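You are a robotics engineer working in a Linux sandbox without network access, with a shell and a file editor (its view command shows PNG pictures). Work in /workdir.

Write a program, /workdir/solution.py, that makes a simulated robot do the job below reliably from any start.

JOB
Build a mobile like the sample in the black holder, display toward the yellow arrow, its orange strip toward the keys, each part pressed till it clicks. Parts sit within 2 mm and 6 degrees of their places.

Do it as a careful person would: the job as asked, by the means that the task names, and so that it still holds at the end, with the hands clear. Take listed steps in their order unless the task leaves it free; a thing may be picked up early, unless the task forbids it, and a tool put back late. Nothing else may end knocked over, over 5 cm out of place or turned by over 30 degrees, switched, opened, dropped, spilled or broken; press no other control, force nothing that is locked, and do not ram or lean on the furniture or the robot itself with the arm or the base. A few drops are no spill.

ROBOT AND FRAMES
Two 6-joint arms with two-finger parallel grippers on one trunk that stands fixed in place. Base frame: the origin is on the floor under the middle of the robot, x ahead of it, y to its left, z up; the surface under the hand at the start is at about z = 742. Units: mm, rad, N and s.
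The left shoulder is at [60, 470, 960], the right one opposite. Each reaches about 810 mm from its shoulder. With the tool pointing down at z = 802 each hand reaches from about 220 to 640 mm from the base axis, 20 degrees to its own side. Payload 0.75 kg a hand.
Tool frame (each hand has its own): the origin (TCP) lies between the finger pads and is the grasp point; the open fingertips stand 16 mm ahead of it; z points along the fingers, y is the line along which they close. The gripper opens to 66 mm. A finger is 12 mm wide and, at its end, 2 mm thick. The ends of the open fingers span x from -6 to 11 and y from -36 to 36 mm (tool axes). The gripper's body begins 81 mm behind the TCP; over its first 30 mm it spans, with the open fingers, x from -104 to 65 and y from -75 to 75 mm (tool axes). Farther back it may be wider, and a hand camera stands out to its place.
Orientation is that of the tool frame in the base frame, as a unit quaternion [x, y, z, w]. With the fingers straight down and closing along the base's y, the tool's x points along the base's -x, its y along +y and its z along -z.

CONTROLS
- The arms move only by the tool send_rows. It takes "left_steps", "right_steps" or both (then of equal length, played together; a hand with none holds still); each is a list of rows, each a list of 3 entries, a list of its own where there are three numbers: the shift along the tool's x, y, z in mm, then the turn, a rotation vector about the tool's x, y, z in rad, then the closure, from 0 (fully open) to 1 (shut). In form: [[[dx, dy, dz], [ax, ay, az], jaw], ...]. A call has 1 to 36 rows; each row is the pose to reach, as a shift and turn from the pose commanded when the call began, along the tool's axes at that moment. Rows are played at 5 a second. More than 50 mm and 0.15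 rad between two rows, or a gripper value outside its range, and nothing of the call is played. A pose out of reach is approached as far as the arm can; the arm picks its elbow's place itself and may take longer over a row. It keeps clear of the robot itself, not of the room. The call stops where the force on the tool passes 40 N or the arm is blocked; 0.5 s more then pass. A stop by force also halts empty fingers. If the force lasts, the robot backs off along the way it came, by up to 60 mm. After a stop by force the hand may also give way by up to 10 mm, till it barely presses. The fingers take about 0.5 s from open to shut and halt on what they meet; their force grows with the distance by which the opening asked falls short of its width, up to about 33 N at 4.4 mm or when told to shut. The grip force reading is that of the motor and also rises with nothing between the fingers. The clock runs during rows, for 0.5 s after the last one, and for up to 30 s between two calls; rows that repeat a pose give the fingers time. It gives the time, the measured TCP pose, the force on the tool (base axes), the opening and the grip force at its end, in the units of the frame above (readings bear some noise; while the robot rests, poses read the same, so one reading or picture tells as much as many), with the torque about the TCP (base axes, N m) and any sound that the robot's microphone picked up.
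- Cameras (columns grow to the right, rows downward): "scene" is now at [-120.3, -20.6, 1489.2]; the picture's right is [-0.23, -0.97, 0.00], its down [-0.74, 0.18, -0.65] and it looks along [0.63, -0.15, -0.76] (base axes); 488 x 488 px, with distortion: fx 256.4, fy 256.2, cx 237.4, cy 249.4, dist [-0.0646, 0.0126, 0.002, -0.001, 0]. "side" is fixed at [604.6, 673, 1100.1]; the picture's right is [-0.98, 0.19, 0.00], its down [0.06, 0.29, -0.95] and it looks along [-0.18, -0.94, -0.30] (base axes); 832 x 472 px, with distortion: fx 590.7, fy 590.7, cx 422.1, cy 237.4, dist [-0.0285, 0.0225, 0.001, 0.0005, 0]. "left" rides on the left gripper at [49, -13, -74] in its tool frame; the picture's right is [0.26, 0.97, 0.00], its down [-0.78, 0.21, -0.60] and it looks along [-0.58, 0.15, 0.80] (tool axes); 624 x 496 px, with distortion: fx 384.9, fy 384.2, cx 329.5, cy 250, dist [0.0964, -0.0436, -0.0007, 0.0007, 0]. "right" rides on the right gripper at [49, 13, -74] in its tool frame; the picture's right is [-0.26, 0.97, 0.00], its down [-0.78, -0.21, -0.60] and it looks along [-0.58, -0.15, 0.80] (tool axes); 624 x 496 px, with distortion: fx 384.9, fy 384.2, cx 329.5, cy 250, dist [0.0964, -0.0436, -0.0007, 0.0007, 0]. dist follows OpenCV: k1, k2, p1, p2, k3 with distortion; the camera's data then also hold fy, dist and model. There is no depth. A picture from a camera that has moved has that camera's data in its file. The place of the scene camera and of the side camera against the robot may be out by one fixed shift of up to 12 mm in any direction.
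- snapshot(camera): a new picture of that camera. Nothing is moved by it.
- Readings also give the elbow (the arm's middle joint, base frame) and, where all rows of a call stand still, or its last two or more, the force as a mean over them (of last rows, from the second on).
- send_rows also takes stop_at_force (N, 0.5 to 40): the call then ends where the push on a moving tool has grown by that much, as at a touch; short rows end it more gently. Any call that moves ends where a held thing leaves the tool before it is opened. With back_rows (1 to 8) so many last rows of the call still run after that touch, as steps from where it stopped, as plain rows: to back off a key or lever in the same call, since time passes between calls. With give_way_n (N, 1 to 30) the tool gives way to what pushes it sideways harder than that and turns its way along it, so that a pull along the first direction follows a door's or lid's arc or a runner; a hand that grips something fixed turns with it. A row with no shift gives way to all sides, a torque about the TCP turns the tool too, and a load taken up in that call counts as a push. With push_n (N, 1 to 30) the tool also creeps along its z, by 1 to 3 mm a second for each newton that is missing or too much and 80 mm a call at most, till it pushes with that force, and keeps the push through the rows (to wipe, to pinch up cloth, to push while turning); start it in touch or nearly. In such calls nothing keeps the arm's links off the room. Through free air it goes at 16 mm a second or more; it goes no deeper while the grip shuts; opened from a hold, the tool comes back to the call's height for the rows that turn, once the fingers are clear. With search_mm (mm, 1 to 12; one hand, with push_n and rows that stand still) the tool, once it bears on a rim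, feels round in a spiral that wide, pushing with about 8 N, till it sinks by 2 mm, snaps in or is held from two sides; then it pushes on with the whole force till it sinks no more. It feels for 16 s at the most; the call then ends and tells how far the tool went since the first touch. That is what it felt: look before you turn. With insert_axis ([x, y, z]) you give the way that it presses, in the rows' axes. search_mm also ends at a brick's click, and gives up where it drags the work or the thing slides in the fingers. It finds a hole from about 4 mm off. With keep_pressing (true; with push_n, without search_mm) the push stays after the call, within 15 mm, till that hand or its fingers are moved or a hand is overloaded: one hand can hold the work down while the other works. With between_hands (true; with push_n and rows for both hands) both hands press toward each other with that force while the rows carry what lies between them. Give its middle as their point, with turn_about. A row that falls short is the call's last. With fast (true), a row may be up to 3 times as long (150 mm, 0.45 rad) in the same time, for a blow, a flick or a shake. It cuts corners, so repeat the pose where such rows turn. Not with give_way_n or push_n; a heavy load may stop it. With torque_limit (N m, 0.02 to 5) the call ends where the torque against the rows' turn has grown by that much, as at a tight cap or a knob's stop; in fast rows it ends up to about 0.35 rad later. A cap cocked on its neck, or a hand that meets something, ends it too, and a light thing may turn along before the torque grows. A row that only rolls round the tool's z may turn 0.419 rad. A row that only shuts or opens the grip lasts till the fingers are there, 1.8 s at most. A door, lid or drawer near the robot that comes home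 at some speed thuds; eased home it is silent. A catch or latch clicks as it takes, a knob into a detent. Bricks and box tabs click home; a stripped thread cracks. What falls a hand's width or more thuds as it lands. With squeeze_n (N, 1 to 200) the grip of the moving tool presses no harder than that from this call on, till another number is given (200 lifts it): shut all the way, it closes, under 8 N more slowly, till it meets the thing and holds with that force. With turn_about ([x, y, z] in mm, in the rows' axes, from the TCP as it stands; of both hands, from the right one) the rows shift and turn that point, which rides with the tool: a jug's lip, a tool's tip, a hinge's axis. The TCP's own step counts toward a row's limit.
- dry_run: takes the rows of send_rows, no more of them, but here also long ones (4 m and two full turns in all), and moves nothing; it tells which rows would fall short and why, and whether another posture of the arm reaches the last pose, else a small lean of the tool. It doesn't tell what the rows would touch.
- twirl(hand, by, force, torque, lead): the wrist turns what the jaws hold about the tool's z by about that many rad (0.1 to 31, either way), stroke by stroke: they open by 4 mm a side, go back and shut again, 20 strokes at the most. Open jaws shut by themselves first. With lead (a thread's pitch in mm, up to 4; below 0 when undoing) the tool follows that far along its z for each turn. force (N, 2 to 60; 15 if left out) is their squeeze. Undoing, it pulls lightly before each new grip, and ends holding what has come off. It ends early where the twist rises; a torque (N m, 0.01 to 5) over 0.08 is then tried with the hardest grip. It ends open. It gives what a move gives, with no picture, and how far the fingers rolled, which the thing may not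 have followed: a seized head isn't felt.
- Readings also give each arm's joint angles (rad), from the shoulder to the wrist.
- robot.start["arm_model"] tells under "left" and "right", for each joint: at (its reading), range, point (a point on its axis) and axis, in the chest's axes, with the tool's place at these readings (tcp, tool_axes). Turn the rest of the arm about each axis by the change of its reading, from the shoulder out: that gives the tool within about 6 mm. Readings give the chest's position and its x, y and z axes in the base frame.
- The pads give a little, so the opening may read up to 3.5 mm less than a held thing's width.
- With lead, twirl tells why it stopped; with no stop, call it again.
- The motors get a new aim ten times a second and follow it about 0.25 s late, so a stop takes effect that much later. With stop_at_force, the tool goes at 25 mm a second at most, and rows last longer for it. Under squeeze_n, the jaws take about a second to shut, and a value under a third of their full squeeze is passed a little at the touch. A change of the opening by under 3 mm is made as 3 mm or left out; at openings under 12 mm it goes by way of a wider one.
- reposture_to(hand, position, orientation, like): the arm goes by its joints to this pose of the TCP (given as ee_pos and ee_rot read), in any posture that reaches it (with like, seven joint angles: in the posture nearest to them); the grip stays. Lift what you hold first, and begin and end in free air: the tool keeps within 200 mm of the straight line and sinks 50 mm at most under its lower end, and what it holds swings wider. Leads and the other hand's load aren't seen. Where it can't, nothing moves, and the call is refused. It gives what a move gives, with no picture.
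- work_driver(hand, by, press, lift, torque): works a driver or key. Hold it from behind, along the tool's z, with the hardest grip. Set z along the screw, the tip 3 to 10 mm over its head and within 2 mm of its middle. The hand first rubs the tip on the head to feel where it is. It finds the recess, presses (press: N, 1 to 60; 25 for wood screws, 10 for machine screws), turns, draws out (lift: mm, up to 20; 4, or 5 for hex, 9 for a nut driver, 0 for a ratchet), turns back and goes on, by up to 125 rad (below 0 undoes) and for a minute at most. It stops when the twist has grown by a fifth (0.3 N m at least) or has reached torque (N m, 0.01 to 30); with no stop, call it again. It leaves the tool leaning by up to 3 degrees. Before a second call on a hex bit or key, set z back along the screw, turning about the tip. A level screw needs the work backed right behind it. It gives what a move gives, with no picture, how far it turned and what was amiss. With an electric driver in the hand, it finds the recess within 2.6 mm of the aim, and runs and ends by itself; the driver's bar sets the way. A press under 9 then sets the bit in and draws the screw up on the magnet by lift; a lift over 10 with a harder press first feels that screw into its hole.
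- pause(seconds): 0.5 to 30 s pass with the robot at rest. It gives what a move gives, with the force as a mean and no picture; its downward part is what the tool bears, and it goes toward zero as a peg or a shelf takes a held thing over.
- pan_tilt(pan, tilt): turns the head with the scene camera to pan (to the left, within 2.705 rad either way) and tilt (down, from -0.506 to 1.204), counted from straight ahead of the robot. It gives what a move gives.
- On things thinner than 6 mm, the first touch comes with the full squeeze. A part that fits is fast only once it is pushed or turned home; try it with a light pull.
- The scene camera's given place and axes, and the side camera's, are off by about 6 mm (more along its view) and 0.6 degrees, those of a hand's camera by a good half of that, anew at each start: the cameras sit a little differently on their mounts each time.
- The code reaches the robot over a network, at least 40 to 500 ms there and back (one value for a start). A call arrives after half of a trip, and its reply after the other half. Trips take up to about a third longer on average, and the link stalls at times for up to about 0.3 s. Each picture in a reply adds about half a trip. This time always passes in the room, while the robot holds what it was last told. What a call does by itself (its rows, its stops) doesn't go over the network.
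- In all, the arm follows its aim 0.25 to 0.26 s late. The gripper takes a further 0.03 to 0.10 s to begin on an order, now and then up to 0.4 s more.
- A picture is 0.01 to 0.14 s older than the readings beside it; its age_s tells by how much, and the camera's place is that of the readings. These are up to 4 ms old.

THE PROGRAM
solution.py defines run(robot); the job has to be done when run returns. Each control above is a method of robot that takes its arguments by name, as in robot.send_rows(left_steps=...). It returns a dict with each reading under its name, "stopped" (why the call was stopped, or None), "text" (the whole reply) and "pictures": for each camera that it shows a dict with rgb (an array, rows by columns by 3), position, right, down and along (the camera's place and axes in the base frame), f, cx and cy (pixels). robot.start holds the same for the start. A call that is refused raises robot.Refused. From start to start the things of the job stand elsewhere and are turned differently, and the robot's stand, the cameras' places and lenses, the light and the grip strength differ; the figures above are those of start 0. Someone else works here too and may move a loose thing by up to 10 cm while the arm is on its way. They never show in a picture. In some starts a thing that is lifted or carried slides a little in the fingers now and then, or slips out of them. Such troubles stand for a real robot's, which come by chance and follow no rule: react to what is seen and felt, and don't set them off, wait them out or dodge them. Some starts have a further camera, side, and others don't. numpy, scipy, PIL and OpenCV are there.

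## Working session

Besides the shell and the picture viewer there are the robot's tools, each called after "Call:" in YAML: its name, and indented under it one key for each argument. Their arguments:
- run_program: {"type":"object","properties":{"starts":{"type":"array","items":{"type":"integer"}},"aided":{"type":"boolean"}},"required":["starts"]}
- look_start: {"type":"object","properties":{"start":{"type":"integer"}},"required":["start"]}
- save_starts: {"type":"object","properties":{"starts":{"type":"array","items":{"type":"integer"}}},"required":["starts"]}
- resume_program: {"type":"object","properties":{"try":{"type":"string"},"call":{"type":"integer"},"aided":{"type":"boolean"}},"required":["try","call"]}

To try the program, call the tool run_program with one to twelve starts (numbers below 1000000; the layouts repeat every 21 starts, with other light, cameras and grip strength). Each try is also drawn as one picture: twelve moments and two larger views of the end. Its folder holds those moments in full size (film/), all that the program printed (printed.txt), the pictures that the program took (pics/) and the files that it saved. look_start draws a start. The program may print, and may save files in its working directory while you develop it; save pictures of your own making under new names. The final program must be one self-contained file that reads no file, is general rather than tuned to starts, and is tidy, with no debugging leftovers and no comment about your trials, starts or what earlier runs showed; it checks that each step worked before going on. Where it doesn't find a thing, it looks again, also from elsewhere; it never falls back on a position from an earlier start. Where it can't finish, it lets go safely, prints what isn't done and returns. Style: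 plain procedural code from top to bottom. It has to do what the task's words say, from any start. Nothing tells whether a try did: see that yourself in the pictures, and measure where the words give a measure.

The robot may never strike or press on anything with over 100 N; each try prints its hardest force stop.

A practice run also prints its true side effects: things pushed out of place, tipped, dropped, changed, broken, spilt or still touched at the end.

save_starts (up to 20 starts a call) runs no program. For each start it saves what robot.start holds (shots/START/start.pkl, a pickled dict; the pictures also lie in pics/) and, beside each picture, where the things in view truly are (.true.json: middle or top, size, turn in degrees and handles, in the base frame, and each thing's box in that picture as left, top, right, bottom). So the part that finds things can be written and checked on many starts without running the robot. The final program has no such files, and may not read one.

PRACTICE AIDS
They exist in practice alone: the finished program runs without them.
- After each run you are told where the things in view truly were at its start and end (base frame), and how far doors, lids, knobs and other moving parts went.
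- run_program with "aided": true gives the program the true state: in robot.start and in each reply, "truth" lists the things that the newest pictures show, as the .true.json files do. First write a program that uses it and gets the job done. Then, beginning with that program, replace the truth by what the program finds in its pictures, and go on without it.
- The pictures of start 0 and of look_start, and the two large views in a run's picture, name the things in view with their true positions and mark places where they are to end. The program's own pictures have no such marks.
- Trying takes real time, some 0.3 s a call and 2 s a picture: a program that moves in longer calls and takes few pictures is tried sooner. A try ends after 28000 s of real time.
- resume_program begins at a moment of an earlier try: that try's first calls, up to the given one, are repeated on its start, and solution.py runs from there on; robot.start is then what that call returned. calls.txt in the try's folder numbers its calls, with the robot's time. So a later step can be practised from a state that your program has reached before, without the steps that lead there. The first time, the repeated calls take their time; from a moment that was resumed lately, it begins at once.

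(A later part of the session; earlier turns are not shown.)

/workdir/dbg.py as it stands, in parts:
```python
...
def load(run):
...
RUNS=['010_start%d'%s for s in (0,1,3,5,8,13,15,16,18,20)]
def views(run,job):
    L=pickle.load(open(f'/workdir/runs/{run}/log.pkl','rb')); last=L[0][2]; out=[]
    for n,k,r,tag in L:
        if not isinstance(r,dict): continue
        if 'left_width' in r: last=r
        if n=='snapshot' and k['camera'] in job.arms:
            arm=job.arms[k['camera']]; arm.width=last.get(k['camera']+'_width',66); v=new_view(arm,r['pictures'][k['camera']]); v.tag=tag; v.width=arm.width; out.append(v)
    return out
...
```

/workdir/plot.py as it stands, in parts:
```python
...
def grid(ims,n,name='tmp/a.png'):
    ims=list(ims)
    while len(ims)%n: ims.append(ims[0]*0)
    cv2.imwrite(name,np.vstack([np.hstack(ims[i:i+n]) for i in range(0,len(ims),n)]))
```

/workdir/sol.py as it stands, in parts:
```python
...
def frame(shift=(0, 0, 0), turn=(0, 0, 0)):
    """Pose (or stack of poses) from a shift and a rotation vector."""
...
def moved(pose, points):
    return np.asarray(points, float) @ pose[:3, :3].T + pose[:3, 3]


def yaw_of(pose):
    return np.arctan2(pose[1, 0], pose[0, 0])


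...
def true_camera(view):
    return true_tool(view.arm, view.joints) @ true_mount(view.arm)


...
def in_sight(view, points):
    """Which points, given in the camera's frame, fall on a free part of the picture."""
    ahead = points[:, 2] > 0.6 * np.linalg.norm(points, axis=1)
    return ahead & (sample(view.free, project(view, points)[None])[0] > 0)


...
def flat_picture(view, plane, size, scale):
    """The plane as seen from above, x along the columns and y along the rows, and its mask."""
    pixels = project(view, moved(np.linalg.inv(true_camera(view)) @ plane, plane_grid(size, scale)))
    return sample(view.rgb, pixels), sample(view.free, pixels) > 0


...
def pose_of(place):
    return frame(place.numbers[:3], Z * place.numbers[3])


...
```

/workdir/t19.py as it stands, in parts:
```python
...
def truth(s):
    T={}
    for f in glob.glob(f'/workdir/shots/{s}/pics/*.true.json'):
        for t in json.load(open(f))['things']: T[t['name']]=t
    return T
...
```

```bash
cd /workdir && cat src/f_survey.py src/g_assemble.py
```

```text
# ---------------------------------------------------------------- finding the parts

LOOSE_PLAY = (10, 10, 20, 0.1, 0.1, 0.1)
CLOSE_PLAY = (2, 2, 1, 0.01, 0.01, 0.03)
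CLEAR_RAY = np.array([0, -0.27, 0.963])


def new_part(name):
    return Record(name=name, kind="cap" if name in KEY_PLACES else name, place=None, seated=False, seen=None)


def look(job, arm):
    return new_view(arm, job.robot.snapshot(camera=arm.hand)["pictures"][arm.hand])


def sightings_of(job, arm):
    return [one for one in job.sightings if one.arm is arm and one.place]


def sight_fingers(job, view):
    """Tie the camera to the open fingertips."""
    arm = view.arm
    fit = fit_edges(view, finger_edges(arm), np.linalg.inv(true_mount(arm)), (4, 4, 4, 0.01, 0.01, 0.01),
                    (7, 3, 1, 1), masked=False)
    if fit.share > 0.8:
        job.sightings.append(new_sighting(view, fit, "fingers", None))
        calibrate(job)


def on_bench(job, point):
    """Whether a point lies where loose parts can be: on the mat and not behind the sample in this view."""
    if not job.holder.place:
        return True
    x, y, _ = moved(np.linalg.inv(pose_of(job.holder.place)), point)
    return abs(x) < 430 and -230 < y < 345 and point[0] > 150


def blocked(job, view, point):
    """Whether the sample's stand or the robot's deck lies between the camera and the point."""
    return gap(np.linspace(point, true_camera(view)[:3, 3], 30), furniture(job)[:2]) < 3


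def visible_edges(job, view, part):
    """The part's edge model without what the parts seated on it hide."""
    edges = EDGES[part.kind]
    if part.kind != "body":
        return edges
    eye = moved(np.linalg.inv(pose_of(part.place)), true_camera(view)[:3, 3])
    covers = [(SEATS[other.name], SIZES[other.kind]) for other in job.parts.values()
              if other.seated and other.kind in ("cap", "display")] + [((0, 0, BOARD_Z), CAP_SIZE)]
    hidden = np.zeros(len(edges), bool)
    for seat, size in covers:
        for height in np.linspace(0, size[2], 4):
            share = (seat[2] + height - edges[:, 2:3]) / (eye[2] - edges[:, 2:3])
            crossing = edges[:, :3] + share * (eye - edges[:, :3])
            hidden |= (abs(crossing - seat)[:, :2] < np.array(size[:2]) / 2 + 0.7).all(1) & (edges[:, 2] < 13)
    return edges[~hidden]


def cap_fit(view, pose):
    """A cap's matched pose in the form that fit_edges gives."""
    pose = np.linalg.inv(true_camera(view)) @ pose
    points = np.array([(x, y, CAP_SIZE[2]) for x in (-4, 4) for y in (-3, 3)] * 2)
    _, slopes = pixel_slopes(view, pose, points, np.repeat(np.eye(2), 4, axis=0))
    return Record(pose=pose, evidence=np.linalg.qr(np.c_[slopes, np.zeros(8)], mode="r")[:6])


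def search_part(job, view, part, centre, size):
    """Search a square of the mat for one of the large parts."""
    camera, edges = true_camera(view), EDGES[part.kind]
    heights = (-20, 0, 20) if len(sightings_of(job, view.arm)) < 3 else (0,)
    level = job.mat_z + REST_HEIGHT.get(part.kind, 0)
    fits = [fit_edges(view, edges, np.linalg.inv(camera) @ search_edges(view, edges, np.r_[centre[:2], level + height], size),
                      LOOSE_PLAY, (8, 4, 2, 1, 1)) for height in heights]
    fits = [fit for fit in fits if fit and fit.share > 0.86 and fit.seen > (0.55 if part.place else 0.77)]
    fits = [fit for fit in fits for pose in [camera @ fit.pose]
            if pose[2, 2] > 0.97 and on_bench(job, pose[:3, 3]) and not blocked(job, view, pose[:3, 3])]
    return max(fits, key=lambda fit: fit.seen, default=None)


def find_large(job, view, part):
    """A fit of the holder, body, display or cover in this picture, or None."""
    camera = true_camera(view)
    if not part.place:
        ray = camera[:3, :3] @ CLEAR_RAY
        return search_part(job, view, part, camera[:3, 3] + ray * (job.mat_z - camera[2, 3]) / ray[2], 500)
    guess, edges = np.linalg.inv(camera) @ pose_of(part.place), visible_edges(job, view, part)
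    if in_sight(view, moved(guess, edges[:, :3])).mean() < (0.2 if part.seated else 0.55):
        return None
    fit = fit_edges(view, edges, guess, CLOSE_PLAY, (2, 1, 1))
    if fit and fit.share > 0.85:
        return fit
    return None if part.seated else search_part(job, view, part, part.place.numbers, 260)


def find_caps(job, view):
    """Fits of the keycaps that can be read in this picture, by key."""
    camera, found = true_camera(view), {}
    taken = [one for part in (job.holder, job.parts["body"]) if part.place for one in part_box(part, pose_of(part.place))]
    for spot in cap_spots(view, job.mat_z):
        if (np.linalg.norm(spot - camera[:3, 3]) < 350 and on_bench(job, spot) and not blocked(job, view, spot)
                and (not taken or gap(spot[None], taken) > 0)):
            match = read_cap(view, spot)
            if match.score > 0.87 and match.lead > 0.025 and not job.parts[match.key].seated:
                found[match.key] = cap_fit(view, match.pose)
    for part in job.parts.values():
        if part.kind == "cap" and part.seated:
            corners = load_points(part, pose_of(part.place) @ frame(Z * CAP_SIZE[2]))
            if in_sight(view, moved(np.linalg.inv(camera), corners)).all():
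                match = fit_cap(view, pose_of(part.place), part.name)
                if match.score > 0.9:
                    found[part.name] = cap_fit(view, match.pose)
    return found


def level_place(job, view, fit, part):
    pose = true_camera(view) @ fit.pose
    pose[2, 3] = job.mat_z + REST_HEIGHT.get(part.kind, 0)
    return new_place(job, pose)


def observe(job, arm):
    """Take a picture and enter what it shows into the map; a part that lies elsewhere now gets a new place."""
    view = look(job, arm)
    if arm.width > OPEN - 1 and sum(one.arm is arm and not one.place for one in job.sightings) < 2:
        sight_fingers(job, view)
    carried = arm.load.part if arm.load else None
    hidden = [carried, job.holder if job.parts["body"].seated else None]
    found = [(part, find_large(job, view, part)) for part in [job.holder, *job.parts.values()]
             if part.kind != "cap" and not any(part is one for one in hidden) and (part.place or not carried)]
    found = [(part, fit) for part, fit in found if fit]
    if len(sightings_of(job, arm)) >= 2:
        found += [(job.parts[key], fit) for key, fit in find_caps(job, view).items() if job.parts[key] is not carried]
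    entries = [(part, fit, new_sighting(view, fit, part.kind, part.place or level_place(job, view, fit, part)))
               for part, fit in found]
    job.sightings += [sighting for _, _, sighting in entries]
    calibrate(job, 5 if len(sightings_of(job, arm)) < 25 else 2)
    strays = [entry for entry in entries if entry[2].misfit > 9 and not entry[0].seated]
    for part, fit, sighting in strays:
        sighting.place = level_place(job, view, fit, part)
    if strays:
        calibrate(job)
    for part, _, sighting in entries:
        if sighting.misfit > 9:
            job.sightings.remove(sighting)
        else:
            part.place, part.seen = sighting.place, view
    job.robot.note("observe", [(part.name, round(sighting.misfit, 1)) for part, _, sighting in entries])
    return view


def view_joints(job, arm, point, reach, novelty=0.0):
    """Joint readings for a steep look at the point from reach mm, or None.

    With novelty, wrist postures that the calibration has not seen yet are preferred.
    """
    known = np.array([one.joints for one in sightings_of(job, arm)] + [np.full(6, 9.0)])
    boxes, choices = furniture(job), []
    for heading in np.radians(np.arange(0, 360, 15)):
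        for lean in np.radians((-10, 5, 18, 32)):
            tool = tool_pose(point, heading, lean, moved(true_mount(arm), CLEAR_RAY * reach))
            joints = joints_for(arm, tool)
            points = hand_points(tool, OPEN)
            if within_range(joints) and gap(points, boxes) > 40 and points[:, 2].min() > job.mat_z + 45:
                fresh = np.linalg.norm((known - joints) * (1, 1, 1, 2, 2, 0.7), axis=1).min()
                cost = 3 * (lean - 0.3) ** 2 + 0.1 * abs(joints - arm.joints).max() - novelty * min(fresh, 1.5)
                choices.append((cost, joints))
    return min(choices, key=lambda choice: choice[0])[1] if choices else None


def look_at(job, arm, point, reach, novelty=0.0):
    joints = view_joints(job, arm, point, reach, novelty)
    if joints is None:
        return None
    take_arm(job, arm)
    arm.jaw = arm.jaw if arm.load else 0.0
    travel(job, arm, joints, rest=2)
    return observe(job, arm)


def nearest_arms(job, point):
    return sorted(job.arms.values(), key=lambda arm: np.linalg.norm(np.subtract(SHOULDER[arm.hand], point)))


def find_holder(job):
    for x, y in ((450, 0), (450, -70), (430, 70), (520, 0), (370, 0), (450, -150), (430, 150)):
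        for arm in job.arms.values():
            look_at(job, arm, (x, y, job.mat_z), 340, 0.5)
            if job.holder.place:
                return
    raise Trouble("the holder was not found")


def calibrate_arm(job, arm):
    """Look at the holder and its surroundings in varied postures."""
    for reach in (320, 300, 260, 230, 200, 280, 250, 300):
        look_at(job, arm, job.holder.place.numbers[:3], reach, 1.0)
        if len({one.joints.tobytes() for one in sightings_of(job, arm)}) >= 5:
            return
    raise Trouble(f"the {arm.hand} camera did not see enough to calibrate its arm")


def survey(job, wanted, about=None):
    """Look over the mat, nearest to the given point first, till the wanted parts all have a place."""
    holder = pose_of(job.holder.place)
    about = holder[:3, 3] if about is None else about
    grid = moved(holder, [(x, y, 0) for x in np.arange(-380, 381, 40) for y in np.arange(-180, 301, 40)])
    grid = grid[[point[0] > 200 and gap(point[None], furniture(job)) > 10 for point in grid]]
    looks = np.zeros(len(grid))
    while any(not part.place for part in wanted) and looks.min() < 2:
        busy = min(job.arms.values(), key=lambda arm: abs(tool_now(arm)[1, 3]))
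        crossing = np.array([nearest_arms(job, point)[0] is not busy for point in grid])
        index = np.argmin(np.linalg.norm(grid - about, axis=1) + 150 * crossing + 1000 * looks)
        outward = (grid[index] - about) / max(np.linalg.norm(grid[index] - about), 100) * 50
        view = look_at(job, nearest_arms(job, grid[index])[0], grid[index] + outward, 290, 0.5)
        covered = np.arange(len(grid)) == index
        if view:
            camera = true_camera(view)
            covered |= np.all([in_sight(view, moved(np.linalg.inv(camera), grid + offset))
                               for offset in (25 * X, -25 * X, 25 * Y, -25 * Y)]
                              + [np.linalg.norm(grid - camera[:3, 3], axis=1) < 335], axis=0)
        looks += covered


# ---------------------------------------------------------------- grips

HOVER = 35.0
GRIP_LEVEL = {"body": 1.8, "display": 1.7, "cap": 3.3, "cover": 1.2}
LEANS = np.radians(np.arange(-32, 33, 4))


def tip_pose(point, heading, lean):
    """Tool pose with the fingertips' lowest corner at the point's height, their bearing part right over it."""
    inward = 5.85 * max(0.0, 1 - abs(lean) / 0.61)
    held = TIP - X * np.sign(lean) * (5.85 - inward)
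    return tool_pose(np.add(point, Z * inward * np.sin(abs(lean))), heading, lean, held)


def grips(part):
    """Ways to hold a part: the tool's pose in the part's frame, the width between the fingers, the lean."""
    width, length, _ = SIZES[part.kind]
    return [Record(tool=tip_pose(Z * GRIP_LEVEL[part.kind], heading, lean), width=across, lean=lean, heading=heading)
            for heading, across in ((0, length), (np.pi, length), (np.pi / 2, width), (-np.pi / 2, width))
            for lean in LEANS if across < OPEN]


def opening_for(grip):
    return min(OPEN, grip.width + 12)


def posture_cost(job, arm, tool):
    """How awkward it is to work in this pose and above it; infinite where the arm can't."""
    low, high = (joints_for(arm, raised(tool, height)) for height in (0, HOVER))
    if not (within_range(low) and within_range(high)) or gap(hand_points(tool, OPEN), furniture(job)) < 12:
        return np.inf
    return 4 * max(0, 0.95 - min(low[2], high[2])) ** 2 + max(0, 0.7 - low[4]) ** 2


def reach_cost(job, arm, part, pose, grip):
    """The same for gripping a loose part in this pose, with other things in the fingers' way counted in."""
    tool = pose @ grip.tool
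    cost = posture_cost(job, arm, tool)
    if cost < np.inf:
        room = gap(hand_points(tool, opening_for(grip)), obstacles(job, part))
        cost += np.inf if room < 1 else 1 / room
    return cost


def seat_of(job, part):
    base = job.holder if part.kind == "body" else job.parts["body"]
    return pose_of(base.place) @ frame(SEATS[part.name])


def plans(job, part):
    """Arms and grips that take the part from where it lies to its seat, the best first."""
    found = [(posture_cost(job, arm, seat_of(job, part) @ grip.tool) + 2 * (grip.lean - 0.05) ** 2
              + reach_cost(job, arm, part, pose_of(part.place), grip), arm, grip)
             for arm in job.arms.values() for grip in grips(part)]
    return sorted((plan for plan in found if plan[0] < np.inf), key=lambda plan: plan[0])


# ---------------------------------------------------------------- handling

COMPLIANCE = np.array([4.0, 4.0, 3.8, 12, 9, 12]) * 1e-6


def push(job, arm, point, forces, rest=1):
    """Bear down with a point of the tool that is in touch, through these forces (N), a row each."""
    torques = -point_slopes(arm, point)[2]
    rest_at = arm.joints - sag(arm.joints)
    arm.way = np.clip(torques / 100, -1, 1)
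    play(job, arm, [rest_at + arm.way * FRICTION * (1, 0.7, 0.3, 1, 1, 1) + COMPLIANCE * torques * force for force in forces], rest=rest)


def pick(job, part, arm, grip):
    take_arm(job, arm)
    arm.jaw = 0.0
    travel(job, arm, joints_for(arm, raised(pose_of(part.place) @ grip.tool, HOVER)), rest=2)
    view = observe(job, arm)
    if part.seen is not view:
        raise Trouble("not seen")
    tool = pose_of(part.place) @ grip.tool
    arm.jaw = 1 - opening_for(grip) / OPEN
    move_to(job, arm, raised(tool, 8), pace=12, rest=1)
    lower(job, arm, tool, TIP, (1, 0.5, 0.02))
    set_opening(job, arm, 0, 4)
    held = np.linalg.inv(tool_now(arm)) @ pose_of(part.place)
    arm.load = Record(part=part, pose=held)
```

```bash
cd /workdir && cat harness.py exp.py solution.py build.py dbg.py show.py t19.py; ls runs
```

```text
# dev only: logs every call of the program
import pickle, time, cv2, numpy as np
class Spy:
    def __init__(s,robot): s._r=robot; s.start=robot.start; s.Refused=robot.Refused; s.log=[('start',{},robot.start,'')]; s.tag=''; s.t0=time.time()
    def __getattr__(s,n):
        f=getattr(s._r,n)
        def call(**k):
            r=f(**k); s.log.append((n,k,r,s.tag)); return r
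        return call
    def note(s,n,x): s.log.append((n,{},x,s.tag))
    def save(s):
        pickle.dump(s.log,open('log.pkl','wb')); print('calls',len(s.log),'real %.0fs cpu %.0fs'%(time.time()-s.t0,time.process_time()))
def checkpoint(job,name):
    r=job.robot; job.robot=None
    seen={k:p.seen for k,p in [('holder',job.holder),*job.parts.items()]}
    for p in [job.holder,*job.parts.values()]: p.seen=None
    n=sum(1 for e in r.log[1:] if isinstance(e[2],dict) and 'text' in e[2])
    pickle.dump(job,open(f'ck_{name}.pkl','wb')); job.robot=r
    for k,p in [('holder',job.holder),*job.parts.items()]: p.seen=seen[k]
    print('checkpoint',name,'after call',n)
import sys
sys.path.insert(0,'/workdir')
from sol import *
from harness import *
np.set_printoptions(precision=2,suppress=True,linewidth=170)
DEG=np.array([1,1,1,57.3,57.3,57.3])
STD=('clock','left','right','chest','head')
def extra(r): return [l for l in r['text'].split('\n') if not l.startswith(STD)]
def st(job,arm,tag,ref=None):
    r=job.reply; tip=moved(tool_now(arm),TIP) if ref is None else -miss_of(arm,*ref)[:3]
    print(tag,tip,'w',arm.width,'F',r[arm.hand+'_ft_force'],extra(r))
def resume(robot,path):
    robot=Spy(robot); job=pickle.load(open('/workdir/runs/'+path,'rb')); job.robot=robot; return robot,job
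def measure(job,arm,part,dz=0):
    v=look(job,arm); S=seat_of(job,part)
    if part.kind=='cap':
        m=fit_cap(v,raised(S,dz),part.name,3.5,0.25); print('  seat',part.name,'%.2f'%m.score,step_between(S,m.pose)*DEG); return m.pose
    fit=fit_edges(v,EDGES[part.kind],np.linalg.inv(true_camera(v))@S,(3,3,3,.08,.08,.08),(4,2,1,1))
    print('  seat',part.name,'%.2f'%fit.share,step_between(S,true_camera(v)@fit.pose)*DEG); return true_camera(v)@fit.pose
def cap_inhand(job,arm,part):
    v=look(job,arm); P=true_tool(arm,v.joints)@arm.load.pose
    m=fit_cap(v,P,part.name,2.5,0.15); print('  inhand %.2f'%m.score,step_between(P,m.pose)*DEG)
    arm.load.pose=np.linalg.inv(true_tool(arm,v.joints))@m.pose; return v
def cap_trial(job,name,off,drop,plan=0):
    part=job.parts[name]; _,arm,grip=plans(job,part)[plan]; print('==',name,off,drop,arm.hand,round(np.degrees(grip.heading)),round(np.degrees(grip.lean)))
    job.robot.tag=name; pick(job,part,arm,grip); print('  w',arm.width,'held',step_of(grip.tool@arm.load.pose)*DEG)
    look(job,arm); move_to(job,arm,raised(tool_now(arm),30),pace=12,rest=1); cap_inhand(job,arm,part)
    goal=lambda: seat_of(job,part)@frame((off[0],off[1],0),Z*np.radians(off[2]))@np.linalg.inv(arm.load.pose)
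    travel(job,arm,joints_for(arm,raised(goal(),25)),rest=1); observe(job,arm)
    tool=goal(); c=arm.load.pose[:3,3]; ref=(tool,c)
    move_to(job,arm,raised(tool,drop+4),pace=12,rest=1); ok=trim(job,arm,raised(tool,drop),c,(.3,.3,.5,.02),12); st(job,arm,f'  trimmed {ok}',ref)
    print('  cap at',step_between(seat_of(job,part),tool_now(arm)@arm.load.pose)*DEG); look(job,arm)
    set_opening(job,arm,grip.width+5); arm.load=None; st(job,arm,'  open',ref)
    arm.jaw=0; move_to(job,arm,raised(tool_now(arm),25),pace=12,rest=1); P=measure(job,arm,part,1)
    T=seat_of(job,part)@tip_pose(Z*6.6+np.r_[step_between(seat_of(job,part),P)[:2],0],grip.heading,grip.lean); ref=(T,TIP); arm.jaw=1.0
    move_to(job,arm,raised(T,6),pace=12,rest=3); trim(job,arm,raised(T,3.5),TIP,(1,1,1,1)); move_to(job,arm,raised(T,-1),pace=3,rest=1); st(job,arm,'  touch',ref)
    for f in (5,10,15,20,28):
        push(job,arm,TIP,(f,)); st(job,arm,'  push%d'%f,ref)
        if 'heard' in job.reply['text']: break
    move_to(job,arm,raised(T,10),pace=12); arm.jaw=0; move_to(job,arm,raised(T,30),pace=12,rest=2); measure(job,arm,part)
    part.place=new_place(job,seat_of(job,part),1.0); part.seated=True
def relative(job,v,key,dz):
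    b=job.parts['body']
    fit=fit_edges(v,visible_edges(job,v,b),np.linalg.inv(true_camera(v))@pose_of(b.place),(1,1,.3,.002,.002,.02),(2,1,1))
    B=true_camera(v)@fit.pose; S=B@frame(SEATS[key]); m=fit_cap(v,raised(S,dz),key,4.5,0.25)
    return m,(step_between(S,m.pose)*DEG)[[0,1,5]]
import sys
sys.path.insert(0,'/workdir')
from exp import *
def run(robot):
    robot,job=resume(robot,'015_start3/ck_caps.pkl'); rng=np.random.default_rng(3)
    try:
        take_reading(job,robot.start); job.arms['right'].jaw=1.0; anchor(job,job.arms['right'])
        for k in '*#4': job.parts[k].place.numbers[2]+=0.6; job.parts[k].place.height+=.6
        part=job.parts['8']; _,arm,grip=plans(job,part)[0]
        pick(job,part,arm,grip); print('held',step_of(grip.tool@arm.load.pose)*DEG,arm.width); move_to(job,arm,raised(tool_now(arm),30),pace=12,rest=1)
        travel(job,arm,joints_for(arm,raised(seat_of(job,part)@grip.tool,25)),rest=2); observe(job,arm); S=seat_of(job,part)
        checkpoint(job,'hold8')
        arm.load.pose[1,3]=0; c=arm.load.pose[:3,3]; home=S@np.linalg.inv(arm.load.pose)
        at=lambda: '(%.1f %.1f %.1f|%.0f)'%(*step_between(S,tool_now(arm)@arm.load.pose)[:3],job.reply['right_ft_force'][2])
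        for i in range(12):
            r=rng.uniform(1.0,2.5); a=i*np.pi/2+(rng.uniform(0,6.28) if i>7 else 0); off=frame((r*np.cos(a),r*np.sin(a),0))
            tool=S@off@np.linalg.inv(arm.load.pose); robot.tag=f'try{i}'
            move_to(job,arm,raised(tool,10),pace=12,rest=1); lower(job,arm,raised(tool,4),c,(1,1.0,.03),4); tr=[at()]
            push(job,arm,c,(3,5),2); tr.append(at()); push(job,arm,c,(4,)); tr.append(at()); look(job,arm)
            for k in range(5):
                miss=miss_of(arm,home,c); miss[2]=0
                if np.hypot(*miss[:2])<0.25: break
                step=np.zeros(6); step[[1,3,4,5]]=np.linalg.solve(point_slopes(arm,c)[:,[1,3,4,5]],miss)
                play(job,arm,[inverse('right',arm.command)+step],rest=1); tr.append(at())
            look(job,arm); print(i,*tr,extra(job.reply))
            move_to(job,arm,raised(tool_now(arm),18),pace=12)
    finally: robot.save()
import glob
def source(): return ''.join(open(f).read() for f in sorted(glob.glob('/workdir/src/*.py'))).rstrip()+'\n'
if __name__=='__main__': open('/workdir/sol.py','w').write(source())
import build; open('/workdir/sol.py','w').write(build.source())
from sol import *
import sol, pickle, time, sys
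from plot import grid, panel
np.set_printoptions(precision=2,suppress=True,linewidth=170)
def draw(im,view,edges,pose,col=(255,0,255),k=1):
    for u in project(view,moved(pose,edges[:,:3])): cv2.circle(im,tuple(np.round((u+.5)*k-.5).astype(int).tolist()),0 if k==1 else 1,col,-1)
def base(view):
    im=(np.clip(view.rgb/255,0,1)**0.75*255).astype(np.uint8)
    c,_=cv2.findContours(view.free,cv2.RETR_LIST,cv2.CHAIN_APPROX_SIMPLE); cv2.drawContours(im,c,-1,(255,128,0))
    return im
def load(run):
    L=pickle.load(open(f'/workdir/runs/{run}/log.pkl','rb')); st=L[0][2]
    job=Record(arms={h:new_arm(st,h) for h in ('left','right')},places=[],sightings=[],mat_z=MAT_Z)
    P=[]; last=st; T={}
    for n,k,r,tag in L:
        if not isinstance(r,dict): continue
        for t in r.get('truth',[]): T[t['name']]=t
        if 'left_width' in r: last=r
        if n=='snapshot' and k['camera'] in job.arms: P.append((k['camera'],r['pictures'][k['camera']],last,tag,r.get('truth')))
    return L,job,P,T
def mk(job,p):
    arm=job.arms[p[0]]; arm.width=p[2][p[0]+'_width']; return new_view(arm,p[1])
NAMES={'body':'keypad phone body','display':'small display','cover':'red front cover'}
KEYS=dict(zip('call end one two three four five six seven eight nine star zero hash'.split(),'call end 1 2 3 4 5 6 7 8 9 * 0 #'.split()))
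RUNS=['010_start%d'%s for s in (0,1,3,5,8,13,15,16,18,20)]
def views(run,job):
    L=pickle.load(open(f'/workdir/runs/{run}/log.pkl','rb')); last=L[0][2]; out=[]
    for n,k,r,tag in L:
        if not isinstance(r,dict): continue
        if 'left_width' in r: last=r
        if n=='snapshot' and k['camera'] in job.arms:
            arm=job.arms[k['camera']]; arm.width=last.get(k['camera']+'_width',66); v=new_view(arm,r['pictures'][k['camera']]); v.tag=tag; v.width=arm.width; out.append(v)
    return out
def ck(path): 
    job=pickle.load(open('/workdir/runs/'+path,'rb')); job.robot=Record(note=lambda *a:None); return job
DEG=np.array([1,1,1,57.3,57.3,57.3])
def drawfit(v,edges,fit,k=2):
    im=cv2.resize(base(v),None,fx=k,fy=k); e=edges[fit.used]
    draw(im,v,e[fit.agree],fit.pose,(0,255,0),k); draw(im,v,e[~fit.agree],fit.pose,(255,0,0),k); return im[...,::-1].copy()
import sys,glob,cv2,numpy as np
run=sys.argv[1]; fs=sorted(glob.glob(f'/workdir/runs/{run}/pics/*.png'))
fs=[f for f in fs if not f.split('/')[-1].startswith('000') and ('left' in f or 'right' in f)]
sel=eval('fs['+sys.argv[2]+']') if ':' in sys.argv[2] else [fs[int(i)] for i in sys.argv[2].split(',')]
crop=eval(sys.argv[3]) if len(sys.argv)>3 else (0,0,624,496); k=float(sys.argv[4]) if len(sys.argv)>4 else 1; n=int(sys.argv[5]) if len(sys.argv)>5 else 3
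ims=[]
for f in sel:
    im=cv2.imread(f)[crop[1]:crop[3],crop[0]:crop[2]]; im=((im/255)**0.75*255).astype(np.uint8)
    im=cv2.resize(im,None,fx=k,fy=k,interpolation=cv2.INTER_CUBIC if k>1 else cv2.INTER_AREA); cv2.putText(im,f.split('/')[-1][:-4],(3,14),0,.45,(0,255,255)); ims.append(im)
from plot import grid; grid(ims,n,'/workdir/tmp/a.png'); print(len(fs))
from dbg import *
import json,glob
def truth(s):
    T={}
    for f in glob.glob(f'/workdir/shots/{s}/pics/*.true.json'):
        for t in json.load(open(f))['things']: T[t['name']]=t
    return T
def short(n):
    for k,v in NAMES.items():
        if v==n: return k
    return KEYS[n.split()[0]]
if __name__=='__main__':
  for s in range(21):
    T=truth(s); out=[]
    for n,t in T.items():
        k=short(n); part=new_part(k)
        P=frame((*t['centre'][:2],t['foot_top_z'][0]),Z*np.radians(t['yaw']))
        best=(99,)
        for hand in SHOULDER:
            for h in ((np.pi/2,-np.pi/2) if k in('body','cover') else (0,np.pi/2,np.pi,-np.pi/2)):
                for l in range(-60,61,2):
                    j=inverse(hand,P@tip_pose(Z*3,h,np.radians(l)))
                    if within_range(j) and abs(l)<best[0]: best=(abs(l),l,hand[0])
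        d=min(np.hypot(P[0,3]-60,P[1,3]-y) for y in (470,-470))
        if best[0]>22: out.append(f"{k}({P[0,3]:.0f},{P[1,3]:.0f}) d{d:.0f} {best[0]}")
    print(s,'missing',set(SEATS)-{short(n) for n in T},out)
003_start11
004_start0
005_start0
006_start0
006_start13
007_start0
007_start1
008_start0
008_start1
009_start10
009_start13
010_start0
010_start1
010_start13
010_start15
010_start16
010_start18
010_start20
010_start3
010_start5
010_start8
011_start0
011_start13
011_start3
012_start3
013_start3
014_start3
015_start3
016_start3
017_start3
018_start3
019_start3
020_start3
```

View /workdir/start0/pics/000_scene.png

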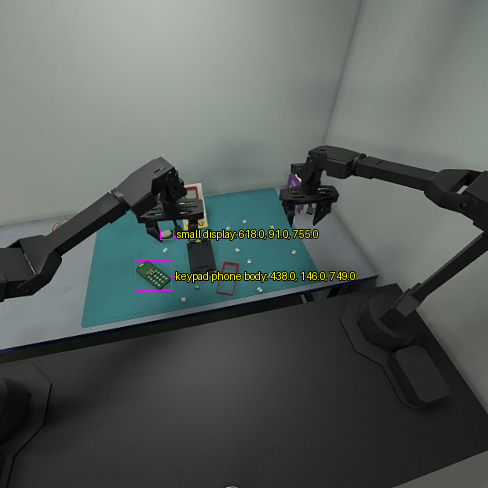

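View /workdir/start0/pics/000_side.png

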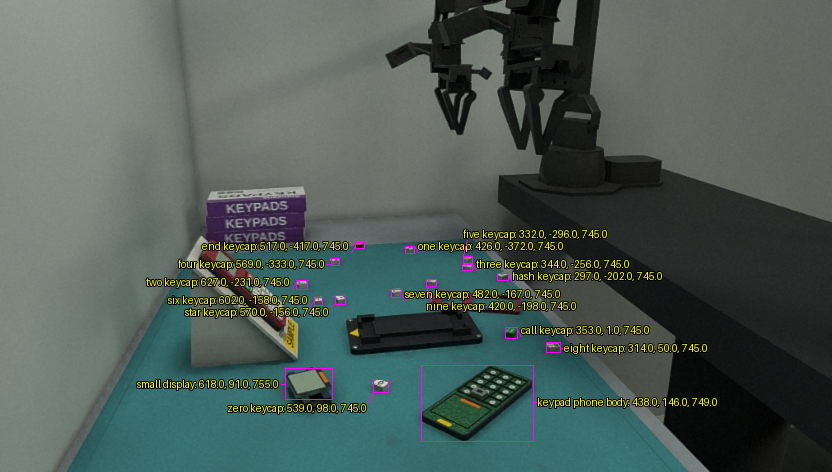

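```bash
cd /workdir && ls shots shots/0 shots/0/pics && python - <<'E'
import json
d=json.load(open('shots/0/pics/000_scene.true.json')); print(d.keys()); print(d['things'][0])
E
OPENBLAS_NUM_THREADS=1 python - <<'E'
from t19 import *
for run in RUNS:
    job,place,rec=pickle.load(open(f'runs/{run}/fit.pkl','rb'))
    H=pose_of(place['holder']); s=int(run.split('start')[1]); T=truth(s)
    P=np.array([moved(np.linalg.inv(H),(*t['centre'][:2],742))[:2] for t in T.values()])
    print(s,H[:2,3],round(np.degrees(yaw_of(H))),P.min(0),P.max(0))
E
```

```text
shots:
0
1
10
11
12
13
14
15
16
17
18
19
2
20
3
4
5
6
7
8
9

shots/0:
pics
start.pkl

shots/0/pics:
000_left.json
000_left.png
000_left.true.json
000_right.json
000_right.png
000_right.true.json
000_scene.json
000_scene.png
000_scene.true.json
000_side.json
000_side.png
000_side.true.json
dict_keys(['time_s', 'things'])
{'name': 'keypad phone body', 'centre': [438.0, 146.0, 749.0], 'size': [58.0, 132.0, 14.0], 'yaw': -51.0, 'tilt': 0, 'foot_top_z': [742.0, 756.0], 'box': [135, 260, 171, 290]}
0 [479.21 -30.51] -91 [-176.12 -180.62] [386.12 149.63]
1 [434.15  36.15] -45 [-181.63 -160.71] [250.85 136.37]
3 [430.47  36.4 ] -45 [-120.79 -183.38] [335.58 101.75]
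5 [480.67 -29.29] -90 [-132.22 -156.53] [383.64 153.22]
8 [482.22 -26.05] -90 [-176.86 -185.74] [389.92 111.58]
13 [435.43 -80.09] -90 [-146.   -170.57] [371.02 159.75]
15 [436.14  35.75] -45 [-253.44 -145.02] [312.27 126.54]
16 [395.98  70.28] -45 [-221.18 -134.5 ] [305.85 152.34]
18 [470.79  -1.83] -45 [-189.62 -183.11] [373.83  76.67]
20 [480.21 -25.44] -90 [-170.78 -160.46] [360.89  87.09]
```

```bash
cd /workdir && OPENBLAS_NUM_THREADS=1 python - <<'E'
from t19 import *
ims=[]
for run in RUNS:
    job,place,rec=pickle.load(open(f'runs/{run}/fit.pkl','rb'))
    H=pose_of(place['holder']); S=H@frame((0,150,0),X*np.radians(52))@frame((0,85,14))
    best=(0,None)
    for v in views(run,job):
        C=true_camera(v); pts=moved(np.linalg.inv(C)@S,[(x,y,0) for x in (-30,30) for y in (-50,0,30)])
        if in_sight(v,pts).all():
            e=moved(np.linalg.inv(S),C[:3,3]); q=e[2]/np.linalg.norm(e)**3
            if q>best[0]: best=(q,v)
    if best[1] is None: ims.append(np.zeros((400,180,3),np.uint8)); continue
    rgb,_=flat_picture(best[1],S,(180,400),2.2); im=(np.clip(rgb[::-1,:,::-1]/255,0,1)**.75*255).astype(np.uint8).copy(); cv2.putText(im,run[4:],(3,14),0,.45,(0,255,255)); ims.append(im)
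grid(ims,5,'tmp/a.png')
E
```

```text
(no output)
```

View /workdir/tmp/a.png

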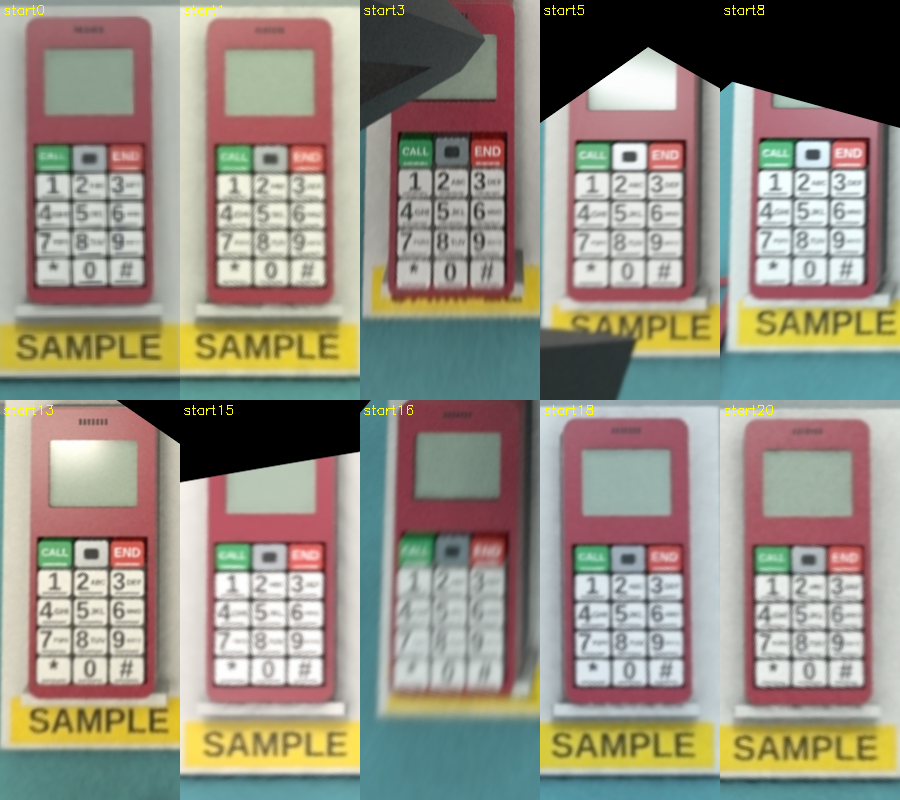

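```bash
cd /workdir && df -h . | tail -1; du -sh runs; ls runs/020_start3 runs/020_start3/pics | head -30; head -c 600 runs/020_start3/calls.txt; ls runs/011_start0/pics | head -14; python - <<'E'
import pickle
L=pickle.load(open('runs/020_start3/log.pkl','rb'))
r=[e for e in L if e[0]=='send_rows'][3][2]; print(r.keys()); print(r['text']); print(r['truth'][:2])
r=[e for e in L if e[0]=='snapshot'][3][2]; print(r.keys(), r['pictures']['right'].keys()); print(r['text']); print(r['truth'])
E
```

```text
/dev/vda        252G  2.7G   79G   4% /
1.1G	runs
runs/020_start3:
calls.txt
ck_hold8.pkl
film
film.png
log.pkl
pics
printed.txt
solution.py

runs/020_start3/pics:
369_right.json
369_right.png
380_right.json
380_right.png
387_right.json
387_right.png
393_right.json
393_right.png
401_right.json
401_right.png
402_right.json
402_right.png
410_right.json
410_right.png
416_right.json
416_right.png
425_right.json
425_right.png
432_right.json
1 0.9 s reposture_to
2 1.8 s reposture_to
3 4.4 s send_rows
4 7.4 s send_rows
5 10.1 s send_rows
6 10.3 s snapshot
7 16.6 s send_rows
8 19.5 s send_rows
9 22.9 s send_rows
10 26.0 s send_rows
11 26.2 s snapshot
12 31.9 s send_rows
13 34.8 s send_rows
14 38.4 s send_rows
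15 42.0 s send_rows
16 45.5 s send_rows
17 45.9 s snapshot
18 53.5 s send_rows
19 58.2 s send_rows
20 61.2 s send_rows
21 63.9 s send_rows
22 64.1 s snapshot
23 71.0 s send_rows
24 75.4 s send_rows
25 75.6 s snapshot
26 80.1 s send_rows
27 83.6 s send_rows
28 87.1 s send_rows
29 87.3 s snapshot
30 91.2 s send_rows
31 91.4 s sna000_left.json
000_left.png
000_right.json
000_right.png
000_scene.json
000_scene.png
000_side.json
000_side.png
007_left.json
007_left.png
014_right.json
014_right.png
021_left.json
021_left.png
dict_keys(['stopped', 'text', 'clock', 'left_ee_pos', 'left_ee_rot', 'left_ft_force', 'left_ft_torque', 'left_width', 'left_gripper_force', 'left_joint angles', 'left_elbow', 'right_ee_pos', 'right_ee_rot', 'right_ft_force', 'right_ft_torque', 'right_width', 'right_gripper_force', 'right_joint angles', 'right_elbow', "right joints allow a turn about the tool's z of", 'chest position', 'chest axes', 'head pan, tilt', 'truth', 'pictures'])
clock: 599.9
left_ee_pos: [334.9, 401.2, 1007.9]
left_ee_rot: [0.047, 0.999, 0.018, 0.004]
left_ft_force: [0.8, 0.2, 0.1]
left_ft_torque: [0.02, 0.0, 0.0]
left_width: 66.1
left_gripper_force: 0.2
left_joint angles: [0.272, -0.23, 0.0, 1.997, -0.037, 1.377, 0.185]
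left_elbow: [50.0, 472.8, 1266.0]
right_ee_pos: [389.8, -105.9, 767.0]
right_ee_rot: [-0.102, 0.99, 0.012, 0.1]
right_ft_force: [0.2, 0.7, 1.7]
right_ft_torque: [-0.04, 0.04, 0.03]
right_width: 27.0
right_gripper_force: 0.0
right_joint angles: [0.885, 0.667, 0.0, 1.618, -0.192, 0.707, 0.817]
right_elbow: [207.0, -290.0, 1158.9]
right joints allow a turn about the tool's z of: [2.094, -3.84]
chest position: [-0.1, 0.1, 959.9]
chest axes: [[1.0, 0.0, 0.0], [0.0, 1.0, 0.0], [0.0, 0.0, 1.0]]
head pan, tilt: [0.073, 1.068]
[{'name': 'keypad phone body', 'centre': [431.0, 35.0, 763.0], 'size': [58.0, 132.0, 14.0], 'yaw': -45.0, 'tilt': 0, 'foot_top_z': [756.0, 770.0]}, {'name': 'small display', 'centre': [455.0, 59.0, 765.0], 'size': [46.0, 40.0, 4.0], 'yaw': -45.0, 'tilt': 0, 'foot_top_z': [763.0, 767.0]}]
dict_keys(['stopped', 'text', 'taken', 'truth', 'pictures']) dict_keys(['position', 'right', 'down', 'along', 'f', 'cx', 'cy', 'fy', 'dist', 'model', 'age_s', 'rgb'])
taken
[{'name': 'keypad phone body', 'centre': [431.0, 36.0, 763.0], 'size': [58.0, 132.0, 14.0], 'yaw': -45.0, 'tilt': 0, 'foot_top_z': [756.0, 770.0]}, {'name': 'small display', 'centre': [455.0, 60.0, 765.0], 'size': [46.0, 40.0, 4.0], 'yaw': -46.0, 'tilt': 0, 'foot_top_z': [763.0, 767.0]}, {'name': 'call keycap', 'centre': [415.0, -85.0, 745.0], 'size': [15.0, 11.0, 7.0], 'yaw': -59.0, 'tilt': 0, 'foot_top_z': [742.0, 749.0]}, {'name': 'end keycap', 'centre': [325.0, -49.0, 745.0], 'size': [15.0, 11.0, 7.0], 'yaw': -16.0, 'tilt': 0, 'foot_top_z': [742.0, 749.0]}, {'name': 'one keycap', 'centre': [539.0, 38.0, 745.0], 'size': [15.0, 11.0, 7.0], 'yaw': 74.0, 'tilt': 0, 'foot_top_z': [742.0, 749.0]}, {'name': 'two keycap', 'centre': [296.0, -67.0, 745.0], 'size': [15.0, 11.0, 7.0], 'yaw': -39.0, 'tilt': 0, 'foot_top_z':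 [742.0, 749.0]}, {'name': 'three keycap', 'centre': [559.0, -143.0, 745.0], 'size': [15.0, 11.0, 7.0], 'yaw': 60.0, 'tilt': 0, 'foot_top_z': [742.0, 749.0]}, {'name': 'four keycap', 'centre': [401.0, 29.0, 767.0], 'size': [15.0, 11.0, 7.0], 'yaw': -45.0, 'tilt': 0, 'foot_top_z': [763.0, 770.0]}, {'name': 'five keycap', 'centre': [607.0, -256.0, 745.0], 'size': [15.0, 11.0, 7.0], 'yaw': -57.0, 'tilt': 0, 'foot_top_z': [742.0, 749.0]}, {'name': 'six keycap', 'centre': [588.0, 15.0, 745.0], 'size': [15.0, 11.0, 7.0], 'yaw': -107.0, 'tilt': 0, 'foot_top_z': [742.0, 749.0]}, {'name': 'seven keycap', 'centre': [679.0, -134.0, 745.0], 'size': [15.0, 11.0, 7.0], 'yaw': -9.0, 'tilt': 0, 'foot_top_z': [742.0, 749.0]}, {'name': 'eight keycap', 'centre': [403.0, 8.0, 768.0], 'size': [15.0, 11.0, 7.0], 'yaw': -44.0, 'tilt': 2, 'foot_top_z': [764.0, 772.0]}, {'name': 'nine keycap', 'centre': [465.0, -225.0, 745.0], 'size': [15.0, 11.0, 7.0], 'yaw': 127.0, 'tilt': 0, 'foot_top_z': [742.0, 749.0]}, {'name': 'star keycap', 'centre': [383.0, 11.0, 767.0], 'size': [15.0, 11.0, 7.0], 'yaw': -46.0, 'tilt': 0, 'foot_top_z': [763.0, 770.0]}, {'name': 'zero keycap', 'centre': [515.0, -67.0, 745.0], 'size': [15.0, 11.0, 7.0], 'yaw': -102.0, 'tilt': 0, 'foot_top_z': [742.0, 749.0]}, {'name': 'hash keycap', 'centre': [406.0, -13.0, 767.0], 'size': [15.0, 11.0, 7.0], 'yaw': -44.0, 'tilt': 0, 'foot_top_z': [763.0, 770.0]}]
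```

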